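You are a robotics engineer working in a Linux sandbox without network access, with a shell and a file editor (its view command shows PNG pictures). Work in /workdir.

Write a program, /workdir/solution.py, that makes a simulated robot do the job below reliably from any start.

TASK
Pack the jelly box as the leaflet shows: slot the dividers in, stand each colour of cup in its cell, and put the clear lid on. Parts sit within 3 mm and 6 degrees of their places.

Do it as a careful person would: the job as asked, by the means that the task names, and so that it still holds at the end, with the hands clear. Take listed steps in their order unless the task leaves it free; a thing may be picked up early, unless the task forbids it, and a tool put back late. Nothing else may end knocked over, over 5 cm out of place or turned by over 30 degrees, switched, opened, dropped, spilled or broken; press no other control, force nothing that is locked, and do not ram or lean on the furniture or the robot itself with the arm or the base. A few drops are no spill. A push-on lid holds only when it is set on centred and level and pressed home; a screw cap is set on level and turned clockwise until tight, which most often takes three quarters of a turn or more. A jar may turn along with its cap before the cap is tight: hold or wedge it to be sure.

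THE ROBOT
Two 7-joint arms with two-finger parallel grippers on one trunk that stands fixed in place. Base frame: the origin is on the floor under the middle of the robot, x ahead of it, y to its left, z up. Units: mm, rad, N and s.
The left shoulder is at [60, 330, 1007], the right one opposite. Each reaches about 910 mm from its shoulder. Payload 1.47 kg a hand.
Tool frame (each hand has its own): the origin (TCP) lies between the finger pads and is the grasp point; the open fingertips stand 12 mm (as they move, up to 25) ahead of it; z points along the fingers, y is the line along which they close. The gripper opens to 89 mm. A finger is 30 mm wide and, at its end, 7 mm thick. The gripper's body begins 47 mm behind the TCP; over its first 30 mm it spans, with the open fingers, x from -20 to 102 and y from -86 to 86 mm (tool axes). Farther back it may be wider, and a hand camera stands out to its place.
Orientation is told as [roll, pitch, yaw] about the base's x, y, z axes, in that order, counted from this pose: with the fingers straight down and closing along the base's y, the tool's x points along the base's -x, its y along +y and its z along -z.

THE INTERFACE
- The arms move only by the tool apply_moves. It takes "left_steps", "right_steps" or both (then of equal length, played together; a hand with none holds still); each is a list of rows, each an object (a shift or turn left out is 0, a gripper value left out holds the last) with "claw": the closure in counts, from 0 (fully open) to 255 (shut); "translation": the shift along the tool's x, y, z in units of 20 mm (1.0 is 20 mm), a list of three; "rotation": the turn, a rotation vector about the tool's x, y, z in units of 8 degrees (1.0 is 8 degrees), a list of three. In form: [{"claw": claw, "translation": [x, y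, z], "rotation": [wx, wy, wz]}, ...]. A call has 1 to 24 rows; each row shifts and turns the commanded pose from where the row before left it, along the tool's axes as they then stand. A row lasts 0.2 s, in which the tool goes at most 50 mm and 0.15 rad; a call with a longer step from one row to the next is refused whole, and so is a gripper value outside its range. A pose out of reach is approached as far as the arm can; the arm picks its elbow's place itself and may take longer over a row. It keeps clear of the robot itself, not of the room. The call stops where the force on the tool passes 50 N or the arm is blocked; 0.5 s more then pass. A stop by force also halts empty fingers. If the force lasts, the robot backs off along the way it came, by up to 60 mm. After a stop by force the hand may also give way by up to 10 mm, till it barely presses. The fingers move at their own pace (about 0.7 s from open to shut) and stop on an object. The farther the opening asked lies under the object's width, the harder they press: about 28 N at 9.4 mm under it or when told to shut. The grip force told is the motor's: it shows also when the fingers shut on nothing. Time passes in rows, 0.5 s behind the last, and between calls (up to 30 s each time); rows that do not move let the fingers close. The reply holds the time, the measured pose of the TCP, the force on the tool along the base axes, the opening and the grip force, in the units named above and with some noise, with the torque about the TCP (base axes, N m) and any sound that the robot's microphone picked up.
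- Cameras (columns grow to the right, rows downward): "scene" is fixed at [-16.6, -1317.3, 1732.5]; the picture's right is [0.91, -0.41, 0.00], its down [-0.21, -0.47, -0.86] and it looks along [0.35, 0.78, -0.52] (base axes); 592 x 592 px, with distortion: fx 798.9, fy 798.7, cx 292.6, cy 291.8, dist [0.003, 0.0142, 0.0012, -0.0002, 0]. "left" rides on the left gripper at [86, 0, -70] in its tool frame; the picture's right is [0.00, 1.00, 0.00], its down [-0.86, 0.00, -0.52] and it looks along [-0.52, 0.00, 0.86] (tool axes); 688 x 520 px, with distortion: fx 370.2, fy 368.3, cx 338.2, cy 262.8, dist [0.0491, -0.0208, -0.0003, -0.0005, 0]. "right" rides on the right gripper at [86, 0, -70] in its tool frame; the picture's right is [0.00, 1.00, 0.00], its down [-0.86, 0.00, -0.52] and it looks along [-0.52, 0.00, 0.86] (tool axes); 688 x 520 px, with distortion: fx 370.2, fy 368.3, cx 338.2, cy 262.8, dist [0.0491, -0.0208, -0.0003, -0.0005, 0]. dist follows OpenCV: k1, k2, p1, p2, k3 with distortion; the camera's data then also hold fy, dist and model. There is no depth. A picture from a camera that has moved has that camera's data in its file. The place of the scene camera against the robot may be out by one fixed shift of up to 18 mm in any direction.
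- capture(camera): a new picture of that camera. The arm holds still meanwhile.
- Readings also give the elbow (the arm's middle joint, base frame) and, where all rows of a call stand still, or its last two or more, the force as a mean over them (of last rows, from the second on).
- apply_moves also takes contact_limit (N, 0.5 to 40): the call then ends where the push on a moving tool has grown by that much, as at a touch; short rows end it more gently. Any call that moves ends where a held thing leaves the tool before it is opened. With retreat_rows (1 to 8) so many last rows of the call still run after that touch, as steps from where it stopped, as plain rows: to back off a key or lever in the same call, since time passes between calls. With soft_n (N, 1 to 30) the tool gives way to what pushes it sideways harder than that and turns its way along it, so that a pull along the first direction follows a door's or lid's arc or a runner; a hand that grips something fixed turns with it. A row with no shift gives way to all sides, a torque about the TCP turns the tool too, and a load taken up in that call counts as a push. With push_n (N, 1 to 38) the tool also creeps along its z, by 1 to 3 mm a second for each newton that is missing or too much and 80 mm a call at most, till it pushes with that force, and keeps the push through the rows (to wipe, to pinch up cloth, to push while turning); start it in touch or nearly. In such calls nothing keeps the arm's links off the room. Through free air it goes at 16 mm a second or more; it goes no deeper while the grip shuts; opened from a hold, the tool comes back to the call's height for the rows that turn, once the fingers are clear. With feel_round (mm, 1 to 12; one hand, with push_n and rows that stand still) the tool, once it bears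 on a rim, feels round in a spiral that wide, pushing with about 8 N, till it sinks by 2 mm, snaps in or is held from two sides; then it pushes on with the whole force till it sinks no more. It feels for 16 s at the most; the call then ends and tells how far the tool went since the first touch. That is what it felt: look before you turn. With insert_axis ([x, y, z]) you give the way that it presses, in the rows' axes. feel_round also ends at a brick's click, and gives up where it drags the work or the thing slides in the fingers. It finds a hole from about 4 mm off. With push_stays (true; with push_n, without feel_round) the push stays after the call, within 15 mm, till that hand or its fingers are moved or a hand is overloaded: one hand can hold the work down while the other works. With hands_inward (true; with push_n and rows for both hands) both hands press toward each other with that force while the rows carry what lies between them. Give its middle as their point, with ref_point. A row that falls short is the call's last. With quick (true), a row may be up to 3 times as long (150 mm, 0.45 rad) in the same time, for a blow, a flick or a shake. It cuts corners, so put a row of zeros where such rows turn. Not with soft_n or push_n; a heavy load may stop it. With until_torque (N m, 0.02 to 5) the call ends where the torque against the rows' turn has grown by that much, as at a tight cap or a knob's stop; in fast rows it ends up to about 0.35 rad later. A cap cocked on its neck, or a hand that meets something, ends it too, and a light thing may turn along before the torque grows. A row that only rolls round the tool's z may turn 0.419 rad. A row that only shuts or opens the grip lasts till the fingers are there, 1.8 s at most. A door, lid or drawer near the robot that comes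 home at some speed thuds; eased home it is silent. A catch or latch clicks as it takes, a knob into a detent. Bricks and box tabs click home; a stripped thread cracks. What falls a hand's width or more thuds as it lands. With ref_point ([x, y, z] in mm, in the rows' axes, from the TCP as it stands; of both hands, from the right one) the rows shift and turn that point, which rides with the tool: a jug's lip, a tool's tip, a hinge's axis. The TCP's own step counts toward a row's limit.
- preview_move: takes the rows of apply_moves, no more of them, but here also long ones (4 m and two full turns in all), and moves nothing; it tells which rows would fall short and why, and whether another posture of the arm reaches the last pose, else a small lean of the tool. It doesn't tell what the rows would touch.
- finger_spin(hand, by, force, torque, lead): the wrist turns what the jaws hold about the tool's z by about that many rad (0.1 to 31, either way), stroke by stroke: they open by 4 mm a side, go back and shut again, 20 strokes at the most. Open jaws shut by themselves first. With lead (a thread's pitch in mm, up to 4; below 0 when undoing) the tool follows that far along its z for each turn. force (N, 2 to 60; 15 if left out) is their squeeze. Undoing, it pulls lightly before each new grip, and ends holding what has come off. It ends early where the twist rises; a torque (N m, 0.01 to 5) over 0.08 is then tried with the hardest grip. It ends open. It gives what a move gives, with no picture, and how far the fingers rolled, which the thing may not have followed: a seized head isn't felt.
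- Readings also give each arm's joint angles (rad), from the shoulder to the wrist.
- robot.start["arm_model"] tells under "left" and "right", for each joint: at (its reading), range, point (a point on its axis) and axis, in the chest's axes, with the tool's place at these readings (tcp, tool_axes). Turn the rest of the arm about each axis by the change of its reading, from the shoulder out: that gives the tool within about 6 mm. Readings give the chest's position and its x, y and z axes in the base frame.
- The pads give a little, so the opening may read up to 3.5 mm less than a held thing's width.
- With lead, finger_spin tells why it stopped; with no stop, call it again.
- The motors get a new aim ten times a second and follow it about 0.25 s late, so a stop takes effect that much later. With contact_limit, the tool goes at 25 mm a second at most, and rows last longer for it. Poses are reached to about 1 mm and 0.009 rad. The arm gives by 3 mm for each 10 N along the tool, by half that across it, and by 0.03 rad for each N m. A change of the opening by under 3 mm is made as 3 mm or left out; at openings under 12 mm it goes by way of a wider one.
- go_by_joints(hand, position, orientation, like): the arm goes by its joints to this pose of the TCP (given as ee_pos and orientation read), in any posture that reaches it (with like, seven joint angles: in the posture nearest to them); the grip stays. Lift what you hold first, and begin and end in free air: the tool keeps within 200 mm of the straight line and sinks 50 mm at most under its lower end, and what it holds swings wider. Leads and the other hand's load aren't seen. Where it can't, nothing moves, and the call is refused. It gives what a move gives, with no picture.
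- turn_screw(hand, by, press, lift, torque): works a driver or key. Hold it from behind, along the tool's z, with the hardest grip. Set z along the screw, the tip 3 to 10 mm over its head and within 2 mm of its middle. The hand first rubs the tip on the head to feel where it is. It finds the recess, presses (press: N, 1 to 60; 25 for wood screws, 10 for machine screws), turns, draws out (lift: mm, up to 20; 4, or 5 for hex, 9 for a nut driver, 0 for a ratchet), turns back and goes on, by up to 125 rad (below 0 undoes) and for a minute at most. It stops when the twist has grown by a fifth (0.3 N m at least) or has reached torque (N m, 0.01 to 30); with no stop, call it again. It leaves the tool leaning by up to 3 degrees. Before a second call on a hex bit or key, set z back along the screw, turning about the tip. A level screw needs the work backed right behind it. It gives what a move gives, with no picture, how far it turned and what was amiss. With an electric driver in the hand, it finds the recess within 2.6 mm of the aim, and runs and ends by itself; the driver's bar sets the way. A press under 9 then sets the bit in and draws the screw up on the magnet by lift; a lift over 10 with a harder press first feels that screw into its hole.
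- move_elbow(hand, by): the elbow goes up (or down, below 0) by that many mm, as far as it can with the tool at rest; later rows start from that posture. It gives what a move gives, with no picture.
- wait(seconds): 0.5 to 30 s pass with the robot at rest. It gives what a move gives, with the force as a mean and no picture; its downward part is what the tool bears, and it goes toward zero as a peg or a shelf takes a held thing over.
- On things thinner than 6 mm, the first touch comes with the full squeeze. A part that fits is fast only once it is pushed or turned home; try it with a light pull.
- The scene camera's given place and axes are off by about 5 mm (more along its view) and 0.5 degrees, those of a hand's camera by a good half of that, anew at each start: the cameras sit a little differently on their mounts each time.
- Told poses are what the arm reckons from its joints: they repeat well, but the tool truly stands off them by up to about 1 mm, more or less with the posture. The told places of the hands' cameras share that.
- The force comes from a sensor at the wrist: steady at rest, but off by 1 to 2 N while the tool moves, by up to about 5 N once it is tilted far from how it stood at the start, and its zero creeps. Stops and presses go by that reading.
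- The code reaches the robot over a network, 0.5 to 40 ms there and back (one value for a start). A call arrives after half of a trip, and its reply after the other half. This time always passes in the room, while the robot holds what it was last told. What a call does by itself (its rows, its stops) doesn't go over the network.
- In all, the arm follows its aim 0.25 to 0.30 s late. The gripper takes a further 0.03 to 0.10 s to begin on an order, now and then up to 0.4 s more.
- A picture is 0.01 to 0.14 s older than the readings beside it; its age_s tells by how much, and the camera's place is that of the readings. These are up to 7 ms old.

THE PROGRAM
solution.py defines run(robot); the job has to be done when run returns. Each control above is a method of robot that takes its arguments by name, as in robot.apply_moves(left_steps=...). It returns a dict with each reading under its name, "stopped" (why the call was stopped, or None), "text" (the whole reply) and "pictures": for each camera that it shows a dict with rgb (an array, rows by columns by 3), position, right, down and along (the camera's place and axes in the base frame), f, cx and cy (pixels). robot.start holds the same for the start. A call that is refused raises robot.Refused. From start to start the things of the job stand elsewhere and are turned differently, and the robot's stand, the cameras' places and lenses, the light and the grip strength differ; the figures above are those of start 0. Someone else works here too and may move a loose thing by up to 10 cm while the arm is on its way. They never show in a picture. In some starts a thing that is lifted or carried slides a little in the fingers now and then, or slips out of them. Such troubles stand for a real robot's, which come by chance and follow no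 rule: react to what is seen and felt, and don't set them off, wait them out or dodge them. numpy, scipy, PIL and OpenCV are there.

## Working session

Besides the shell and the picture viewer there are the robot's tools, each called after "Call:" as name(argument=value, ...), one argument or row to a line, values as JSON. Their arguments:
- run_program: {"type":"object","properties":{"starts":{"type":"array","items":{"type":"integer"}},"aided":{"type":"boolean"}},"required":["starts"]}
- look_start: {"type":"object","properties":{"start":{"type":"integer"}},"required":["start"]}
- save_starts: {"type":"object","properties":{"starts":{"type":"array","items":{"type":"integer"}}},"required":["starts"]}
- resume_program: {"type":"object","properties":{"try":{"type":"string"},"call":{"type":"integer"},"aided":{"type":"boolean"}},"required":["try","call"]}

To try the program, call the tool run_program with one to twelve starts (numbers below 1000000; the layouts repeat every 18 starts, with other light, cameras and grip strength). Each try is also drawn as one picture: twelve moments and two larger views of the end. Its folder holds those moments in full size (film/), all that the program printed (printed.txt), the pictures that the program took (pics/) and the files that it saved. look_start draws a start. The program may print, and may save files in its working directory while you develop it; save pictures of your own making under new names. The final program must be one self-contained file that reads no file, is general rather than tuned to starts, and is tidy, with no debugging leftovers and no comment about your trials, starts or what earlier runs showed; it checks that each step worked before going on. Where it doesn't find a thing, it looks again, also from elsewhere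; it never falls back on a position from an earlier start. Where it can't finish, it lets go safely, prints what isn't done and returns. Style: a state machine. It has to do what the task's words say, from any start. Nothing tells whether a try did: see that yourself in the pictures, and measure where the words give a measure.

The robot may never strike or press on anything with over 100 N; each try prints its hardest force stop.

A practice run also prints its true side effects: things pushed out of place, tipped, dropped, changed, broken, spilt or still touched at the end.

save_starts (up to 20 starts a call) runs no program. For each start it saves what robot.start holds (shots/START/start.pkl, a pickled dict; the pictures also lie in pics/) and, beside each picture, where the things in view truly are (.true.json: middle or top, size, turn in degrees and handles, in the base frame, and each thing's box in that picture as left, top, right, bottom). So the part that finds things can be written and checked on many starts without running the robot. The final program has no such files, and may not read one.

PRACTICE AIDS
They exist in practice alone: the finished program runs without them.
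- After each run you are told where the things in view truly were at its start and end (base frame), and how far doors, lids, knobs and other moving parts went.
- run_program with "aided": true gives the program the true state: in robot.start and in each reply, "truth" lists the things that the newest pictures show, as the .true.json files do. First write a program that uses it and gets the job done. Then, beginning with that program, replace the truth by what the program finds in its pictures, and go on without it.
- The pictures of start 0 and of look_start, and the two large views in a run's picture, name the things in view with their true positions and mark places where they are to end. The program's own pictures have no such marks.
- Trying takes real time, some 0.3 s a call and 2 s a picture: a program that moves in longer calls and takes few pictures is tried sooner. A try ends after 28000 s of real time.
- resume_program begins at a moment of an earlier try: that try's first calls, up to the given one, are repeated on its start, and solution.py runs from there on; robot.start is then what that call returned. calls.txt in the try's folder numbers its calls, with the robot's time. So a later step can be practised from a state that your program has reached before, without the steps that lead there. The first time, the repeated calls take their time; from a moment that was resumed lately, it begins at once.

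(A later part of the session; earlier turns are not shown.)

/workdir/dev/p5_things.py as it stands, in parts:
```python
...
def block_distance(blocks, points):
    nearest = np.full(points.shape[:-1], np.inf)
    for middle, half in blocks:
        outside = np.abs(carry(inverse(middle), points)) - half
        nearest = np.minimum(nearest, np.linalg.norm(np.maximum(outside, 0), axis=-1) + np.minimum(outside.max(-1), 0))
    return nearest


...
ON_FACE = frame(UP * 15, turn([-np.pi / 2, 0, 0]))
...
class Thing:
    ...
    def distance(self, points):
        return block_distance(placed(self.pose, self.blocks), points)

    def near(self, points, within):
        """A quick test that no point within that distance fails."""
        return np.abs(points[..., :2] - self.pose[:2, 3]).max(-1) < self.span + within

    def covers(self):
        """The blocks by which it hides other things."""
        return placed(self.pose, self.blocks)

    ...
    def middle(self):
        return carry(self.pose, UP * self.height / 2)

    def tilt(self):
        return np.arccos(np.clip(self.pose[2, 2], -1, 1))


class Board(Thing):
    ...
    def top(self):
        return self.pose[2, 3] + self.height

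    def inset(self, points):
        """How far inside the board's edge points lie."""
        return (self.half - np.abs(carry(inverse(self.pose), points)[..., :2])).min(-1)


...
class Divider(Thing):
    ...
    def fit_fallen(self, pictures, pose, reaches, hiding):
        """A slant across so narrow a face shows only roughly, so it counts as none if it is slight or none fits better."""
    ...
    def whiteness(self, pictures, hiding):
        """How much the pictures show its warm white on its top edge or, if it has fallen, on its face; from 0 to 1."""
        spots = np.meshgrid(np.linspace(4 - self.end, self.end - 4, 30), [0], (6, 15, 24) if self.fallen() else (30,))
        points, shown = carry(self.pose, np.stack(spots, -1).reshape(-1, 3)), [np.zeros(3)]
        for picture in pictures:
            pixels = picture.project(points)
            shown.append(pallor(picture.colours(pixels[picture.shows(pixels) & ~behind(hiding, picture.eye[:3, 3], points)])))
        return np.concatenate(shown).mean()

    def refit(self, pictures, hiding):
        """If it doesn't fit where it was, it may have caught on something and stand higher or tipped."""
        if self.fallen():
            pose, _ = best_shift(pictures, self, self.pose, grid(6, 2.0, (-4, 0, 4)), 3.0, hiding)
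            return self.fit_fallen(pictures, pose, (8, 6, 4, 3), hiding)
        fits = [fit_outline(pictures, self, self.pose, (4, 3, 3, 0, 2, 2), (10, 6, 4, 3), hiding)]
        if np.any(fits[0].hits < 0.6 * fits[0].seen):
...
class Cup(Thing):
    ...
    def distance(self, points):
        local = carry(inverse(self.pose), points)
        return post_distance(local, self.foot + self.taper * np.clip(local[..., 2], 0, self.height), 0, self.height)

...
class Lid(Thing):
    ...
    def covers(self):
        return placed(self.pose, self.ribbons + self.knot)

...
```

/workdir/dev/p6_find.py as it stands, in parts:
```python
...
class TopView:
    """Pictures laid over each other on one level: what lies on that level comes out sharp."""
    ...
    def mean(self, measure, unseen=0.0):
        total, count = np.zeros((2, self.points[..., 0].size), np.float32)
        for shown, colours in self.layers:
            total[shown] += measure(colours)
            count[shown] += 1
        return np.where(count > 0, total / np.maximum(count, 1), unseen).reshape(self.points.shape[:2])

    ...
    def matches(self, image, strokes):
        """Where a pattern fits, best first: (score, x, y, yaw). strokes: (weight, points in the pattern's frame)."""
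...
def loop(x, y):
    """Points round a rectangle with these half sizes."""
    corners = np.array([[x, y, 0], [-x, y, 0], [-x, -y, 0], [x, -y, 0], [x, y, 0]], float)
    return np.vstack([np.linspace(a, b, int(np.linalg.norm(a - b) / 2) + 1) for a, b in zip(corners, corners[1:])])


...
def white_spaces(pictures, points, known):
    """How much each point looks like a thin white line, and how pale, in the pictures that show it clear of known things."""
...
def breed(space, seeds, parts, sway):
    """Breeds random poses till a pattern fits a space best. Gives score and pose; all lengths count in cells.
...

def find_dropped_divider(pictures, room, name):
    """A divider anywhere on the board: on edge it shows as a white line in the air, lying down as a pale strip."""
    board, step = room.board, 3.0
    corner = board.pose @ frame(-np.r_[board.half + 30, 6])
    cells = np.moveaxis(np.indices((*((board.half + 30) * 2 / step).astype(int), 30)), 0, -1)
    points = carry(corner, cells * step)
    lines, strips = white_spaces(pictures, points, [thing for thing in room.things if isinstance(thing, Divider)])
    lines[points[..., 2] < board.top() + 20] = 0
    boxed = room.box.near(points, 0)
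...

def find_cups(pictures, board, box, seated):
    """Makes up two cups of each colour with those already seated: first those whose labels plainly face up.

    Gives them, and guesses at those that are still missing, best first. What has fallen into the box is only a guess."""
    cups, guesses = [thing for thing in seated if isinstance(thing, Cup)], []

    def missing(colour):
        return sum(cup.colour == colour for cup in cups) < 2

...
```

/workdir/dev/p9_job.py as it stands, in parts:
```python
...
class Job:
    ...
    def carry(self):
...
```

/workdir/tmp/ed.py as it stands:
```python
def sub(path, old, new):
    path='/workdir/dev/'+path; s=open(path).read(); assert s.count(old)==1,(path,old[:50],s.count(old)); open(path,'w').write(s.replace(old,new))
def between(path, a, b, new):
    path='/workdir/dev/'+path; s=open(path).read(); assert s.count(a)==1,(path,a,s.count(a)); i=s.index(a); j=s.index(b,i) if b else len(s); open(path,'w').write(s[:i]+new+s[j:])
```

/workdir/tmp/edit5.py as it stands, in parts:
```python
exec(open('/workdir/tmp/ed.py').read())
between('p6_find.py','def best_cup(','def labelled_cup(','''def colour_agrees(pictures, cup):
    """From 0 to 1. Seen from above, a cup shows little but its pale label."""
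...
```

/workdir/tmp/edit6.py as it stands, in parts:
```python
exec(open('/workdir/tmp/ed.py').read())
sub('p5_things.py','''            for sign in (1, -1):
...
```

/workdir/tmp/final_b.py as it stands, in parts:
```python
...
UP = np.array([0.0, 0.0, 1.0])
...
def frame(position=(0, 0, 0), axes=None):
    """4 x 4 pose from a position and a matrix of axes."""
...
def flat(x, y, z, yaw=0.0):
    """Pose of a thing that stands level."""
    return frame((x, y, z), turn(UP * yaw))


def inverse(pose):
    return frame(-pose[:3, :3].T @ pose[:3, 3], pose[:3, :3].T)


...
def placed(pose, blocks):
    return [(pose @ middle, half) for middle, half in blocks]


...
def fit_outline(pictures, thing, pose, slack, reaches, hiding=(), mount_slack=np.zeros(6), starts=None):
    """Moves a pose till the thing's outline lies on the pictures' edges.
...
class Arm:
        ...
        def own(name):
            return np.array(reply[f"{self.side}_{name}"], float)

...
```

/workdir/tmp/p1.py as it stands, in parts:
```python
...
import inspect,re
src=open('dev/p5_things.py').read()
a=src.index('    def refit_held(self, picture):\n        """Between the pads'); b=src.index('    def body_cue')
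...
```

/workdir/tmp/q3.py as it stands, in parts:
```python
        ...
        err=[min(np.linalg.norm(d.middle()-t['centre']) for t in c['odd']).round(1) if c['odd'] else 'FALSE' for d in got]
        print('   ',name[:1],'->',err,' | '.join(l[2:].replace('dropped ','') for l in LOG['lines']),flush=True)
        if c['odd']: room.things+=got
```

```bash
cd /workdir; python3 - <<'EOF'
exec(open('/workdir/tmp/ed.py').read())
between('p6_find.py','def find_dropped_divider(pictures, room, name):','def find_cups(','''def airborne_guesses(pictures, room, name):
    """Scores and poses for a divider anywhere over the board: on edge it shows as a white line, fallen as a pale strip."""
    board, step = room.board, 3.0
    corner = board.pose @ frame(-np.r_[board.half + 30, 6])
    cells = np.moveaxis(np.indices((*((board.half + 30) * 2 / step).astype(int), 30)), 0, -1)
    points = carry(corner, cells * step)
    lines, strips = white_spaces(pictures, points, [thing for thing in room.things if isinstance(thing, Divider)])
    lines[points[..., 2] < board.top() + 20] = 0
    boxed = room.box.near(points, 0)
    lines[boxed] *= room.box.distance(points[boxed]) > 4.5
    end = Divider.LENGTHS[name] / 2 / step
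    along, ends = np.linspace(1 - end, end - 1, 14), [-end - 1.5, end + 1.5]
    line = [(1, along, [0], [5]), (-0.6, along, [-2, 2], [5]), (-0.6, ends, [0], [5])]
    strip = [(1, along, [0], [-4, -1, 1, 4]), (-0.4, along, [0], [-6.3, 6.3]), (-0.4, along, [-2, 2], [-4, 4]),
             (-0.4, ends, [0], [-3, 0, 3])]
    for fallen, space, parts in ((False, lines, line), (True, strips, strip)):
        seeds = cells[(space > 0.5) & (board.inset(points) > 0)] - [0, 0, 5 * (not fallen)]
        if len(seeds):
            score, pose = breed(space, seeds, parts, (fallen / 4, 1 / end, 1 / end))
            pose = corner @ frame(pose[:3, 3] * step, pose[:3, :3]) @ frame(-UP * 15)
            yield score, pose if pose[2, 2] > 0 else pose @ Divider.OVERTURN


def grounded_guess(pictures, room, name):
    """Score and pose for a divider that lies flat on the board or beside it."""
    view, end = TopView(pictures, room.board.top() + 1), Divider.LENGTHS[name] / 2
    pale = view.mean(pallor) * (room.board.inset(view.points) > -90)
    for thing in room.things:
        pale[thing.distance(view.points) < 3] = 0
    score, x, y, yaw = view.matches(pale, [(0.6, loop(end - 5, 10)), (-0.6, loop(end + 6, 21))])[0]
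    return score, flat(x, y, room.board.top() + 1.5, yaw) @ inverse(ON_FACE)


def find_dropped_divider(pictures, room, name):
    found = []
    for score, pose in (*airborne_guesses(pictures, room, name), grounded_guess(pictures, room, name)):
        divider = Divider(pose, name)
        if divider.fallen():
            fit = divider.fit_fallen(pictures, pose, (5, 4, 3), room.covers())
        else:
            fit = fit_outline(pictures, divider, pose, (3, 3, 3, 0, 2, 2), (5, 4, 3), room.covers())
        divider.pose = fit.pose
        say('dropped', name[:1], score, fit.share, divider.whiteness(pictures, room.covers()), 'WALL' * divider.in_wall(room.box), divider.middle(), round(np.degrees(divider.tilt())))  # DEV
        if not divider.in_wall(room.box):
            found.append((score * fit.share * divider.whiteness(pictures, room.covers()), divider))
    return [divider for score, divider in sorted(found, key=lambda pair: pair[0])[-1:] if score > 0.2]


''')
sub('p5_things.py','''        return np.concatenate(shown).mean()

''','''        return np.concatenate(shown).mean()

    def in_wall(self, box):
        """Whether it would stand where a wall of the box is, whose top edge can look much like its own."""
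        line = carry(self.pose, np.linspace((-self.end, 0, 15), (self.end, 0, 15), 21))
        return not self.fallen() and np.median(block_distance(placed(box.pose, box.walls), line)) < 2

''')
EOF
sed -i "s/' | '.join(l\[2:\].replace('dropped ','') for l in LOG\['lines'\])/' | '.join(l[12:] for l in LOG['lines'] if 'dropped' in l)/" tmp/q3.py
(timeout 570 python3 tmp/q3.py 0 > tmp/q3a.txt 2>&1 & timeout 570 python3 tmp/q3.py 1 > tmp/q3b.txt 2>&1; wait); cat tmp/q3a.txt tmp/q3b.txt | sed 's/np.float64//' | paste -sd'\n' | cut -c1-190
```

```text
== 137 1 [('l', [357, -233, 770], 90)]
Traceback (most recent call last):
  File "/workdir/tmp/q3.py", line 24, in <module>
    LOG['lines'].clear(); got=find_dropped_divider(P,room,name)
                              ~~~~~~~~~~~~~~~~~~~~^^^^^^^^^^^^^
  File "/workdir/dev/p6_find.py", line 243, in find_dropped_divider
    say('dropped', name[:1], score, fit.share, divider.whiteness(pictures, room.covers()), 'WALL' * divider.in_wall(room.box), divider.middle(), round(np.degrees(divider.tilt())))  # DEV
                                                                                           ~~~~~~~^~~~~~~~~~~~~~~~~~~~~~~~~~~
TypeError: can't multiply sequence by non-int of type 'numpy.bool'
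== 014_start19 3 [('s', [514.0, -110.0, 784.0], 92)]
    s -> [(2.7)] 0.29 0.19 0.03  [400.8 184.9 806.3] 38 | 0.47 0.59 0.99  [ 515.4 -112.1  783. ] 90 | 0.51 0.26 1.00  [ 736.  -431.6  763.6] 90
== 014_start22 1 [('l', [558.0, -183.0, 787.0], 90)]
Traceback (most recent call last):
  File "/workdir/tmp/q3.py", line 24, in <module>
    LOG['lines'].clear(); got=find_dropped_divider(P,room,name)
                              ~~~~~~~~~~~~~~~~~~~~^^^^^^^^^^^^^
  File "/workdir/dev/p6_find.py", line 243, in find_dropped_divider
    say('dropped', name[:1], score, fit.share, divider.whiteness(pictures, room.covers()), 'WALL' * divider.in_wall(room.box), divider.middle(), round(np.degrees(divider.tilt())))  # DEV
                                                                                           ~~~~~~~^~~~~~~~~~~~~~~~~~~~~~~~~~~
TypeError: can't multiply sequence by non-int of type 'numpy.bool'
```

```bash
cd /workdir; sed -i "s/'WALL' \* divider.in_wall(room.box)/'WALL' * int(divider.in_wall(room.box))/" dev/p6_find.py
(timeout 570 python3 tmp/q3.py 0 > tmp/q3a.txt 2>&1 & timeout 570 python3 tmp/q3.py 1 > tmp/q3b.txt 2>&1; wait); cat tmp/q3a.txt tmp/q3b.txt | sed 's/np.float64//' | cut -c1-190
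```

```text
== 137 1 [('l', [357, -233, 770], 90)]
    l -> [(1.4)] 0.43 0.76 0.54 WALL [469.5   0.  791.4] 0 | 0.39 0.78 0.93  [ 356.2 -220.2  812.2] 63 | 0.59 0.97 0.99  [ 358.3 -233.   770.5] 90
== 014_start19 0 []
    l -> ['FALSE'] 0.20 0.18 0.17  [480.  220.  798.4] 1 | 0.20 0.31 0.71  [ 672.5 -339.7  811.6] 90 | 0.54 0.42 0.99  [ 687.8 -435.5  760. ] 90
    s -> ['FALSE'] 0.26 0.10 0.06  [398.8 170.  800.3] 90 | 0.37 0.64 0.87  [ 663.1 -291.4  821.4] 90 | 0.52 0.36 1.00  [ 737.5 -434.   761.5] 90
== 014_start22 0 []
    l -> [] 0.38 0.26 0.05  [820.3 403.2 792.4] 11 | 0.30 0.09 0.94  [777.1 168.  810.2] 28 | 0.53 0.38 1.00  [ 789.5 -383.3  760.8] 90
    s -> [] 0.33 0.11 0.05  [745.7 407.6 799.6] 33 | 0.32 0.66 0.79  [ 696.5 -123.4  822.3] 90 | 0.51 0.26 0.97  [ 838.  -377.8  767.8] 90
== 014_start22 2 [('l', [558.0, -183.0, 787.0], 90)]
    l -> [(1.8)] 0.40 0.22 0.03  [823.6 403.8 781.4] 5 | 0.62 0.91 0.98  [ 557.5 -183.   788.7] 90 | 0.53 0.39 1.00  [ 789.3 -382.8  763.4] 90
== 014_start22 4 [('l', [558.0, -183.0, 787.0], 90)]
    l -> [(1.5)] 0.41 0.28 0.08  [819.  406.1 790.2] 12 | 0.53 0.96 0.98  [ 557.4 -182.9  788.4] 90 | 0.53 0.41 1.00  [ 788.4 -385.3  758.7] 90
== 015_start22 1 [('l', [557.0, -184.0, 787.0], 90)]
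    l -> [(3.3)] 0.39 0.28 0.08  [818.5 406.4 790.8] 12 | 0.52 0.84 0.98  [ 557.  -183.3  790.2] 90 | 0.55 0.41 1.00  [ 789.3 -385.5  759.7] 90
== 015_start22 3 [('l', [559.0, -183.0, 787.0], 90), ('s', [526.0, 9.0, 784.0], 0)]
    l -> [(1.4)] 0.43 0.48 0.48  [524.   31.1 785.7] 0 | 0.57 0.82 0.98  [ 559.3 -183.5  788.3] 90 | 0.53 0.44 0.99  [ 584.3 -386.5  759.3] 90
    s -> [(1.6)] 0.78 0.90 0.99  [524.8   9.9 784.5] 0 | 0.41 0.91 0.99  [523.8   9.9 784.1] 5 | 0.50 0.26 0.96  [ 841.7 -379.   766.2] 90
== 015_start24 0 []
    l -> [] 0.24 0.38 0.24  [690.1 424.3 805.1] 19 | 0.18 0.13 0.66  [ 717.9 -100.5  810.6] 24 | 0.56 0.35 0.99  [337.  476.6 770.8] 90
    s -> [] 0.35 0.46 0.25  [702.3 437.3 795.6] 0 | 0.34 0.56 0.85  [ 669.6 -201.3  824.1] 90 | 0.53 0.35 0.99  [336.6 521.3 770.9] 90
== 015_start24 3 [('s', [553.0, -143.0, 770.0], 90)]
    s -> [(1.5)] 0.34 0.48 0.29  [700.2 438.6 800.7] 5 | 0.46 0.78 0.83  [ 553.7 -143.3  771.3] 90 | 0.53 0.37 0.99  [336.6 521.1 770.7] 90
== 015_start28 1 [('l', [401.0, -142.0, 801.0], 0)]
    l -> [(1.3)] 0.64 0.93 0.92  [ 400.2 -142.1  802. ] 1 | 0.35 0.87 0.89  [ 400.7 -138.6  824.7] 19 | 0.48 0.34 0.99  [ 404.9 -334.5  765.9] 90
== 015_start28 3 [('s', [419.0, -82.0, 787.0], 90), ('s', [519.0, -9.0, 784.0], 0)]
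    s -> [(0.8)] 0.75 0.86 0.99  [518.7  -8.5 784.6] 1 | 0.53 0.96 0.99  [418.6 -81.7 789.1] 90 | 0.53 0.38 0.99  [291.5 526.4 770.7] 90
    s -> [(2.1)] 0.36 0.43 0.00  [401.1 167.4 779.9] 8 | 0.53 0.97 0.99  [418.6 -81.8 789.1] 90 | 0.53 0.38 0.99  [291.5 526.4 770.7] 90
== 015_start28 5 [('s', [410.0, -83.0, 787.0], 90)]
    s -> [(3.5)] 0.43 0.58 0.04  [416.9 506.8 797. ] 27 | 0.51 0.83 0.99  [408.8 -82.1 790.1] 90 | 0.53 0.39 0.98  [290.  530.2 770.7] 90
== 016_start22 1 [('l', [640.0, -30.0, 773.0], 94)]
    l -> [(2.3)] 0.40 0.27 0.07  [815.3 406.3 790.6] 12 | 0.54 0.91 0.99  [637.9 -29.4 773.9] 90 | 0.55 0.38 1.00  [ 789.1 -384.   761.9] 90
== 016_start22 5 [('s', [663.0, -29.0, 772.0], 94)]
    s -> [(3.0)] 0.38 0.33 0.03  [800.9 395.9 782.8] 13 | 0.51 0.86 0.97  [661.1 -28.8 774.4] 90 | 0.53 0.34 1.00  [ 836.2 -381.8  763.8] 90
== 016_start22 7 [('s', [663.0, -29.0, 772.0], 94)]
    s -> [(2.1)] 0.33 0.33 0.01  [798.6 409.1 780.6] 10 | 0.54 0.90 0.98  [661.4 -28.8 773.3] 90 | 0.53 0.22 0.99  [ 836.4 -380.2  770.2] 90
== 016_start24 1 [('l', [473.0, -120.0, 801.0], 0)]
    l -> [] 0.29 0.77 0.45 WALL [562.4 110.5 783.7] 0 | 0.20 0.33 0.70  [ 679.  -251.   804.6] 74 | 0.56 0.36 0.99  [341.4 474.  770.8] 90
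== 016_start24 3 [('l', [473.0, -120.0, 801.0], 0)]
    l -> [(0.5)] 0.63 0.92 0.73  [ 473.2 -120.2  801.5] 0 | 0.18 0.14 0.75  [ 718.4 -102.1  812.3] 90 | 0.56 0.42 0.99  [336.7 469.9 769.8] 90
== 016_start24 5 [('s', [569.0, -10.0, 772.0], 98)]
    s -> [(1.9)] 0.40 0.75 0.57 WALL [560.5 152.1 784.1] 0 | 0.45 0.86 0.98  [570.5 -10.8 772.8] 90 | 0.54 0.38 0.99  [335.2 527.3 770.4] 90
== 016_start24 7 [('s', [569.0, -10.0, 772.0], 98)]
    s -> [(2.8)] 0.32 0.27 0.01  [417.9 271.9 807.9] 90 | 0.46 0.78 0.97  [569.9 -11.4 774.3] 90 | 0.53 0.30 0.99  [341.3 527.  771.2] 90
== 017_start10 0 []
    l -> [] 0.23 0.18 0.01  [394.6 121.1 775.2] 0 | 0.21 0.11 0.70  [ 669.5 -102.2  806.6] 48 | 0.55 0.35 0.98  [292.3 475.4 770.5] 90
    s -> [] 0.35 0.35 0.00  [394.4 138.2 782.3] 10 | 0.33 0.56 0.79  [ 555.9 -203.   822.5] 90 | 0.53 0.38 0.98  [292.2 526.8 770.7] 90
== 019_start39 0 []
    l -> [] 0.22 0.25 0.13  [647.8 401.8 794.8] 14 | 0.17 0.22 0.50  [ 571.5 -286.8  824.7] 90 | 0.56 0.34 0.99  [291.6 428.3 771. ] 90
    s -> [] 0.38 0.08 0.03  [380.8 254.6 814.9] 47 | 0.33 0.62 0.81  [ 618.1 -252.8  823.7] 90 | 0.53 0.34 0.99  [291.3 473.8 771.5] 90
== 012_start24 1 [('l', [463.0, -145.0, 787.0], 90)]
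    l -> [(1.3)] 0.26 0.79 0.58 WALL [561.9 110.5 782.5] 0 | 0.50 0.98 0.91  [ 463.8 -145.9  787.5] 90 | 0.56 0.41 0.99  [341.5 475.5 770.3] 90
== 012_start24 3 [('l', [464.0, -145.0, 787.0], 90), ('s', [596.0, -17.0, 770.0], 90)]
    l -> [(0.7)] 0.36 0.77 0.62 WALL [561.8 121.9 782.1] 0 | 0.50 0.96 0.91  [ 464.2 -145.4  787.6] 90 | 0.56 0.42 0.99  [336.7 473.  769.8] 90
    s -> [(1.0)] 0.40 0.36 0.08  [696.  431.6 802.7] 34 | 0.45 0.94 0.98  [596.8 -17.1 770.5] 90 | 0.54 0.39 0.99  [336.6 520.3 769.8] 90
== 017_start4 0 []
    l -> ['FALSE'] 0.36 0.22 0.03  [840.2 400.4 783.7] 6 | 0.28 0.13 0.93  [778.  167.  810.6] 30 | 0.52 0.39 0.99  [ 788.8 -385.7  760.8] 90
    s -> [] 0.29 0.45 0.61  [ 723.7 -184.2  800.8] 90 | 0.34 0.64 0.83  [ 765.2 -237.6  823.2] 90 | 0.51 0.24 0.99  [ 838.2 -380.3  767.4] 90
== 017_start13 0 []
    l -> [] 0.23 0.36 0.21  [710.3 287.5 795.6] 12 | 0.19 0.20 0.39  [ 678.4 -169.3  794.3] 90 | 0.55 0.37 0.98  [339.2 366.8 770.8] 90
    s -> [] 0.34 0.12 0.44  [ 642.3 -253.3  853.3] 63 | 0.31 0.57 0.77  [ 622.7 -214.3  825.2] 90 | 0.53 0.38 0.99  [339.3 424.  770.4] 90
== 017_start16 0 []
    l -> [] 0.45 0.88 0.56 WALL [574.3 -44.1 784.3] 0 | 0.24 0.44 0.73  [ 736.9 -212.1  779.2] 46 | 0.51 0.42 0.88  [383.1 325.3 768.9] 90
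    s -> [] 0.42 0.88 0.44 WALL [574.3 -94.8 784.3] 1 | 0.31 0.63 0.78  [ 656.4 -353.4  821.8] 90 | 0.50 0.37 0.91  [383.2 377.5 769.1] 90
== 014_start19 3 [('s', [514.0, -110.0, 784.0], 92)]
    s -> [(2.7)] 0.29 0.19 0.03  [400.8 184.9 806.3] 38 | 0.47 0.59 0.99  [ 515.4 -112.1  783. ] 90 | 0.51 0.26 1.00  [ 736.  -431.6  763.6] 90
== 014_start22 1 [('l', [558.0, -183.0, 787.0], 90)]
    l -> [(1.0)] 0.40 0.28 0.07  [816.4 406.3 791.2] 12 | 0.54 0.95 0.97  [ 557.8 -182.7  787.9] 90 | 0.53 0.27 0.99  [ 514.  -380.   770.6] 90
== 014_start22 3 [('l', [558.0, -183.0, 787.0], 90)]
    l -> [(1.1)] 0.38 0.22 0.03  [818.7 402.2 785.7] 8 | 0.60 0.94 0.98  [ 557.8 -183.2  788. ] 90 | 0.52 0.44 1.00  [ 588.2 -385.9  758.2] 90
== 015_start22 0 []
    l -> ['FALSE'] 0.40 0.26 0.05  [829.8 402.7 791.2] 11 | 0.29 0.09 0.91  [775.7 168.2 810.3] 27 | 0.53 0.43 1.00  [ 573.5 -386.6  758.6] 90
    s -> [] 0.33 0.28 0.05  [806.5 394.8 780.4] 3 | 0.30 0.53 0.85  [ 751.4 -237.3  819.3] 90 | 0.52 0.25 0.99  [ 838.4 -379.5  766.4] 90
== 015_start22 2 [('l', [560.0, -183.0, 787.0], 90), ('s', [526.0, 9.0, 784.0], 0)]
    l -> [(2.1)] 0.46 0.57 0.54  [524.2  48.2 785.1] 1 | 0.59 0.81 0.98  [ 559.4 -183.2  789. ] 90 | 0.53 0.40 1.00  [ 789.8 -383.7  762.2] 90
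    s -> [(1.4)] 0.80 0.96 0.99  [524.8   9.5 784.5] 0 | 0.41 0.99 0.99  [523.5   9.5 784.2] 5 | 0.52 0.33 1.00  [ 839.4 -382.2  764.3] 90
== 015_start22 4 [('l', [551.0, -184.0, 787.0], 90), ('s', [526.0, 9.0, 784.0], 0)]
    l -> [(3.7)] 0.48 0.57 0.52  [524.5  30.9 785.9] 0 | 0.54 0.85 0.98  [ 551.2 -183.   790.5] 90 | 0.54 0.38 1.00  [ 788.7 -384.1  760.8] 90
    s -> [(1.8)] 0.83 0.98 0.99  [524.9   9.9 785.1] 0 | 0.39 0.95 0.99  [523.1   9.9 785.1] 7 | 0.53 0.32 1.00  [ 835.5 -383.   762.7] 90
== 015_start24 1 [('l', [569.0, 1.0, 810.0], 16)]
    l -> [(16.2)] 0.49 0.71 0.62  [568.5 -15.2 809.1] 16 | 0.20 0.22 0.69  [ 687.5 -248.8  806. ] 90 | 0.55 0.35 0.99  [341.8 470.8 771.1] 90
== 015_start28 0 []
    l -> [] 0.26 0.35 0.01  [398.3 143.3 774.3] 0 | 0.21 0.13 0.74  [ 664.6 -101.8  807.3] 41 | 0.56 0.35 0.99  [291.7 479.1 770.6] 90
    s -> [] 0.38 0.30 0.00  [395.  138.6 781.4] 9 | 0.30 0.55 0.79  [ 535.4 -201.9  823. ] 90 | 0.53 0.38 0.99  [291.5 527.2 770.8] 90
== 015_start28 2 [('s', [419.0, -82.0, 787.0], 90)]
    s -> [(2.5)] 0.29 0.76 0.42 WALL [554.9 165.7 785.2] 0 | 0.53 0.89 0.98  [418.7 -81.4 789.4] 90 | 0.53 0.40 0.98  [289.8 529.2 770.4] 90
== 015_start28 4 [('s', [419.0, -82.0, 787.0], 90), ('s', [517.0, 127.0, 804.0], 90)]
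    s -> [(1.9)] 0.32 0.21 0.06  [457.4 251.  813.7] 48 | 0.51 0.82 0.99  [418.2 -82.  788.7] 90 | 0.51 0.00 0.00  [422.  -91.  770.5] 90
    s -> [(1.7)] 0.32 0.21 0.06  [457.4 251.  813.7] 48 | 0.41 0.81 0.99  [516.5 127.7 805.5] 90 | 0.51 0.00 0.00  [422.  -91.  770.5] 90
== 016_start22 0 []
    l -> ['FALSE'] 0.39 0.25 0.04  [824.1 404.  790.4] 11 | 0.20 0.13 0.83  [ 779.5 -125.3  820.4] 35 | 0.53 0.43 1.00  [ 590.8 -386.2  758.6] 90
    s -> [] 0.34 0.30 0.02  [798.7 400.2 782. ] 12 | 0.33 0.64 0.79  [ 696.7 -123.2  822.9] 90 | 0.51 0.27 0.97  [ 839.1 -379.   765.9] 90
== 016_start22 4 [('s', [663.0, -29.0, 772.0], 94)]
    s -> [(1.8)] 0.33 0.31 0.04  [803.  395.1 782. ] 12 | 0.54 0.88 0.98  [661.6 -28.6 773.1] 90 | 0.53 0.21 0.99  [ 838.2 -381.1  768.2] 90
== 016_start22 6 [('s', [663.0, -29.0, 772.0], 94)]
    s -> [(2.1)] 0.31 0.44 0.05  [747.3 406.9 801.4] 29 | 0.52 0.83 0.99  [661.5 -28.6 773.4] 90 | 0.49 0.27 0.94  [ 842.3 -378.5  765.8] 90
== 016_start24 0 []
    l -> ['FALSE'] 0.23 0.33 0.24  [694.5 426.1 807.5] 24 | 0.19 0.30 0.72  [ 683.3 -249.6  796.3] 75 | 0.56 0.40 0.99  [336.9 475.6 770. ] 90
    s -> [] 0.36 0.70 0.54 WALL [560.1 174.4 783.7] 0 | 0.34 0.60 0.84  [ 670.  -202.5  823. ] 90 | 0.54 0.36 0.99  [336.8 521.1 770.4] 90
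== 016_start24 2 [('l', [473.0, -120.0, 801.0], 0)]
    l -> [(1.0)] 0.78 0.89 0.75  [ 473.9 -119.9  800.4] 0 | 0.20 0.32 0.73  [ 679.  -251.8  805.7] 75 | 0.56 0.40 0.98  [335.6 476.3 769.7] 90
== 016_start24 4 [('s', [569.0, -10.0, 772.0], 98)]
    s -> [(3.0)] 0.33 0.16 0.00  [415.4 303.4 819.7] 90 | 0.44 0.77 0.98  [570.1 -11.3 774.5] 90 | 0.53 0.36 0.99  [341.5 520.5 770.5] 90
== 016_start24 6 [('s', [569.0, -10.0, 772.0], 98)]
    s -> [(2.6)] 0.41 0.71 0.46 WALL [559.8 172.1 783.6] 1 | 0.46 0.80 0.98  [570.  -11.3 774. ] 90 | 0.54 0.37 0.99  [336.4 521.2 770.6] 90
== 016_start24 8 [('s', [569.0, -10.0, 772.0], 98)]
    s -> [(2.0)] 0.41 0.71 0.39 WALL [559.6 172.1 784.5] 1 | 0.46 0.87 0.98  [570.4 -10.9 773.1] 90 | 0.54 0.38 0.99  [335.1 527.3 770.3] 90
== 021_start113 0 []
    l -> [] 0.22 0.28 0.10  [794.7 358.5 800.1] 17 | 0.18 0.14 0.77  [ 791.5 -177.3  829.5] 25 | 0.44 0.36 0.99  [ 519.4 -435.3  761.3] 90
    s -> [] 0.32 0.74 0.65 WALL [624.6 -22.5 783.8] 0 | 0.31 0.61 0.80  [ 706.  -187.3  822.8] 90 | 0.43 0.12 0.99  [ 431.1 -406.2  768.4] 90
== 012_start24 0 []
    l -> ['FALSE'] 0.27 0.40 0.26  [690.9 423.7 808.2] 23 | 0.18 0.12 0.65  [ 717.1 -101.7  810.5] 29 | 0.56 0.42 0.99  [336.9 472.9 770. ] 90
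    s -> ['FALSE'] 0.39 0.35 0.12  [692.6 430.9 807. ] 37 | 0.35 0.60 0.83  [ 669.6 -202.8  821.8] 90 | 0.54 0.39 0.99  [336.9 526.7 769.7] 90
== 012_start24 2 [('l', [463.0, -145.0, 787.0], 90)]
    l -> [(1.7)] 0.33 0.72 0.44 WALL [562.3 101.9 783.2] 0 | 0.52 0.96 0.90  [ 464.  -145.5  788.2] 90 | 0.56 0.40 0.99  [335.4 476.  770.1] 90
== 010_start0 0 []
    l -> ['FALSE'] 0.23 0.41 0.08  [764.8 333.8 787.7] 10 | 0.23 0.08 0.59  [ 777.9 -194.2  796.2] 90 | 0.53 0.43 1.00  [ 743.1 -437.5  759.4] 90
    s -> [] 0.29 0.34 0.63  [ 682.  -242.5  803.5] 90 | 0.34 0.68 0.83  [ 657.8 -181.7  822.2] 90 | 0.50 0.22 0.98  [ 786.4 -430.9  766.3] 90
== 017_start11 0 []
    l -> ['FALSE'] 0.23 0.41 0.13  [664.7 333.4 789.7] 11 | 0.18 0.33 0.87  [ 625.6 -251.3  793. ] 90 | 0.56 0.36 0.99  [291.8 381.2 770.3] 90
    s -> [] 0.32 0.04 0.01  [393.7 104.3 818.1] 57 | 0.34 0.59 0.84  [ 551.3 -178.7  822.7] 90 | 0.54 0.35 0.99  [291.6 433.3 770. ] 90
== 017_start15 0 []
    l -> ['FALSE'] 0.34 0.66 0.51  [486.3  95.6 836.4] 7 | 0.21 0.16 0.39  [686.1 -80.1 841.8] 24 | 0.57 0.41 0.99  [387.9 427.4 770.9] 90
    s -> ['FALSE'] 0.37 0.17 0.14  [489.1  90.2 856.7] 37 | 0.32 0.58 0.81  [ 659.9 -242.7  825.1] 90 | 0.54 0.38 1.00  [ 794.1 -384.9  763.4] 90
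== 020_start44 0 []
    l -> ['FALSE'] 0.38 0.89 0.49 WALL [524.8  55.7 784. ] 0 | 0.23 0.27 0.58  [ 698.3 -107.3  769.8] 56 | 0.56 0.43 0.99  [337.3 424.5 770.2] 90
    s -> ['FALSE'] 0.33 0.76 0.38 WALL [524.6 121.6 784.6] 2 | 0.35 0.62 0.80  [ 670.6 -253.7  820.9] 90 | 0.53 0.38 0.99  [337.2 473.1 770.4] 90
```

```bash
cd /workdir; python3 - <<'EOF'
exec(open('/workdir/tmp/ed.py').read())
sub('p6_find.py','''    pale = view.mean(pallor) * (room.board.inset(view.points) > -90)
''','''    pale = view.mean(pallor)
''')
sub('p6_find.py','''    score, x, y, yaw = view.matches(pale, [(0.6, loop(end - 5, 10)), (-0.6, loop(end + 6, 21))])[0]
''','''    matches = view.matches(pale, [(0.6, loop(end - 5, 10)), (-0.6, loop(end + 6, 21))])
    score, x, y, yaw = matches[room.board.inset(matches[:, 1:] * [1, 1, 0]) > -70][0]
''')
sub('p6_find.py','''        if not divider.in_wall(room.box):
''','''        if fit.share > 0.5 and not divider.in_wall(room.box):
''')
EOF
(timeout 570 python3 tmp/q3.py 0 > tmp/q3a.txt 2>&1 & timeout 570 python3 tmp/q3.py 1 > tmp/q3b.txt 2>&1; wait); cat tmp/q3a.txt tmp/q3b.txt | sed 's/np.float64//' | awk '/^==/{h=$2" "$3; next} {n=split($0,a,"|"); sub(/\] .*/,"]",a[1]); print h, a[1], a[n]}' | cut -c1-120
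```

```text
137 1     l -> [(1.4)]  0.59 0.97 0.99  [ 358.3 -233.   770.5] 90
014_start19 0     l -> []  0.29 0.42 0.97  [732.3  85.7 765.4] 90
014_start19 0     s -> ['FALSE']  0.28 0.35 0.88  [ 696.4 -204.5  769.3] 90
014_start22 0     l -> []  0.31 0.52 0.99  [829.  139.9 768.9] 90
014_start22 0     s -> []  0.30 0.45 0.99  [827.  191.7 769.7] 90
014_start22 2     l -> [(1.8)]  0.44 0.00 0.00  [ 566.  -190.   769.9] 90
014_start22 4     l -> [(1.5)]  0.43 0.00 0.00  [ 563.  -184.   769.9] 90
015_start22 1     l -> [(3.3)]  0.41 0.00 0.00  [ 566.  -184.   770.1] 90
015_start22 3     l -> [(1.4)]  0.42 0.00 0.00  [ 566.  -190.   770.1] 90
015_start22 3     s -> [(1.6)]  0.42 0.00 0.00  [ 569.  -238.   770.1] 90
015_start24 0     l -> []  0.32 0.39 0.99  [742.1 172.4 770.7] 90
015_start24 0     s -> []  0.31 0.29 1.00  [740.7 224.1 772.6] 90
015_start24 3     s -> [(1.5)]  0.45 0.79 0.83  [ 553.7 -143.3  771.2] 90
015_start28 1     l -> [(1.3)]  0.33 0.48 0.98  [684.5 169.1 768.2] 90
015_start28 3     s -> [(0.8)]  0.51 0.00 0.00  [425.  -88.  770.5] 90
015_start28 3     s -> [(2.1)]  0.51 0.00 0.00  [425.  -88.  770.5] 90
015_start28 5     s -> [(3.5)]  0.49 0.00 0.00  [413.  -85.  770.5] 90
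016_start22 1     l -> [(2.3)]  0.51 0.91 0.99  [637.9 -29.4 773.9] 90
016_start22 5     s -> [(3.0)]  0.45 0.86 0.97  [661.1 -28.8 774.3] 90
016_start22 7     s -> [(2.1)]  0.47 0.91 0.98  [661.4 -28.7 773.3] 90
016_start24 1     l -> []  0.32 0.53 0.99  [743.3 170.  768.8] 90
016_start24 3     l -> [(0.5)]  0.32 0.52 0.99  [743.2 170.8 769.7] 90
016_start24 5     s -> [(1.9)]  0.52 0.86 0.98  [570.5 -10.8 772.8] 90
016_start24 7     s -> [(2.8)]  0.50 0.78 0.97  [569.9 -11.4 774.2] 90
017_start10 0     l -> []  0.33 0.53 0.99  [685.  168.9 769.3] 90
017_start10 0     s -> []  0.31 0.46 1.00  [685.1 219.6 769.1] 90
019_start39 0     l -> []  0.33 0.48 0.98  [694.6 138.3 766.8] 90
019_start39 0     s -> []  0.30 0.44 0.98  [693.  190.1 767.8] 90
012_start24 1     l -> [(1.3)]  0.51 0.00 0.00  [ 467.  -154.   770.3] 90
012_start24 3     l -> [(0.7)]  0.47 0.00 0.00  [ 467.  -151.   770.3] 90
012_start24 3     s -> [(1.0)]  0.53 0.94 0.98  [596.8 -17.1 770.5] 90
017_start4 0     l -> []  0.31 0.53 0.99  [830.1 142.5 770.9] 90
017_start4 0     s -> []  0.30 0.47 0.99  [830.2 194.3 769.8] 90
017_start13 0     l -> []  0.30 0.33 0.99  [737.5  69.  772.8] 90
017_start13 0     s -> []  0.29 0.24 0.98  [735.1 120.  769.1] 90
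017_start16 0     l -> []  0.32 0.55 0.99  [793.1  43.2 771.5] 90
017_start16 0     s -> []  0.30 0.46 1.00  [792.6  92.  770.3] 90
014_start19 3     s -> [(2.7)]  0.42 0.49 0.94  [ 520.5 -113.   774.1] 90
014_start22 1     l -> [(1.0)]  0.44 0.00 0.00  [ 563.  -184.   769.9] 90
014_start22 3     l -> [(1.1)]  0.42 0.00 0.00  [ 563.  -190.   769.9] 90
015_start22 0     l -> []  0.30 0.49 0.98  [827.8 141.1 769.5] 90
015_start22 0     s -> []  0.30 0.43 0.99  [827.9 192.2 769.3] 90
015_start22 2     l -> [(2.1)]  0.41 0.00 0.00  [ 569.  -190.   770.1] 90
015_start22 2     s -> [(1.4)]  0.41 0.00 0.00  [ 572.  -244.   770.1] 90
015_start22 4     l -> [(3.7)]  0.42 0.00 0.00  [ 557.  -184.   770.1] 90
015_start22 4     s -> [(1.8)]  0.43 0.00 0.00  [ 560.  -235.   770.1] 90
015_start24 1     l -> [(16.2)]  0.32 0.38 0.99  [741.  170.3 771.4] 90
015_start28 0     l -> []  0.33 0.45 0.99  [685.6 169.  767.4] 90
015_start28 0     s -> []  0.31 0.41 1.00  [685.1 219.9 768.3] 90
015_start28 2     s -> [(2.5)]  0.50 0.00 0.00  [422.  -85.  770.5] 90
015_start28 4     s -> [(1.9)]  0.51 0.00 0.00  [422.  -91.  770.5] 90
015_start28 4     s -> [(1.7)]  0.51 0.00 0.00  [422.  -91.  770.5] 90
016_start22 0     l -> []  0.31 0.51 0.99  [829.1 140.5 768.6] 90
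016_start22 0     s -> []  0.30 0.44 0.99  [826.5 192.6 769.9] 90
016_start22 4     s -> [(1.8)]  0.47 0.87 0.98  [661.6 -28.6 773. ] 90
016_start22 6     s -> [(2.1)]  0.46 0.83 0.99  [661.5 -28.6 773.4] 90
016_start24 0     l -> []  0.32 0.53 0.99  [742.8 170.5 770.9] 90
016_start24 0     s -> []  0.30 0.45 1.00  [742.2 221.8 770.8] 90
016_start24 2     l -> [(1.0)]  0.31 0.53 0.99  [743.9 168.8 770.1] 90
016_start24 4     s -> [(3.0)]  0.53 0.77 0.98  [570.1 -11.3 774.5] 90
016_start24 6     s -> [(2.6)]  0.50 0.81 0.98  [570.  -11.3 774. ] 90
016_start24 8     s -> [(2.1)]  0.49 0.88 0.98  [570.5 -10.9 773.1] 90
021_start113 0     l -> []  0.31 0.48 0.99  [846.4  71.3 770.9] 90
021_start113 0     s -> []  0.30 0.37 0.99  [843.5 121.8 771.5] 90
012_start24 0     l -> []  0.32 0.53 0.99  [742.3 170.4 769.2] 90
012_start24 0     s -> []  0.31 0.42 1.00  [741.7 222.5 769.3] 90
012_start24 2     l -> [(1.7)]  0.40 0.00 0.00  [ 470.  -151.   770.3] 90
010_start0 0     l -> []  0.31 0.51 0.99  [784.9  60.4 769.8] 90
010_start0 0     s -> []  0.29 0.43 1.00  [781.7 111.8 772.8] 90
017_start11 0     l -> []  0.33 0.51 0.99  [694.2  72.7 769.6] 90
017_start11 0     s -> []  0.31 0.42 1.00  [692.9 124.3 771. ] 90
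017_start15 0     l -> []  0.29 0.49 0.96  [789.4 129.  769.7] 90
017_start15 0     s -> []  0.26 0.45 0.99  [789.8  71.3 771.1] 90
020_start44 0     l -> []  0.32 0.52 0.99  [751.8 153.5 770.8] 90
020_start44 0     s -> []  0.31 0.42 1.00  [751.6 206.  770.4] 90
```

```bash
cd /workdir; wc -l dev/p*.py solution.py; ls tries 2>/dev/null | tail -20; ls
```

```text
   161 dev/p1_core.py
   117 dev/p2_picture.py
   179 dev/p3_fit.py
    60 dev/p4_stereo.py
   512 dev/p5_things.py
   331 dev/p6_find.py
   207 dev/p7_arm.py
   184 dev/p8_plan.py
   589 dev/p9_job.py
  2277 solution.py
  4617 total
dev
pics
runs
shots
solution.py
start0
tmp
```

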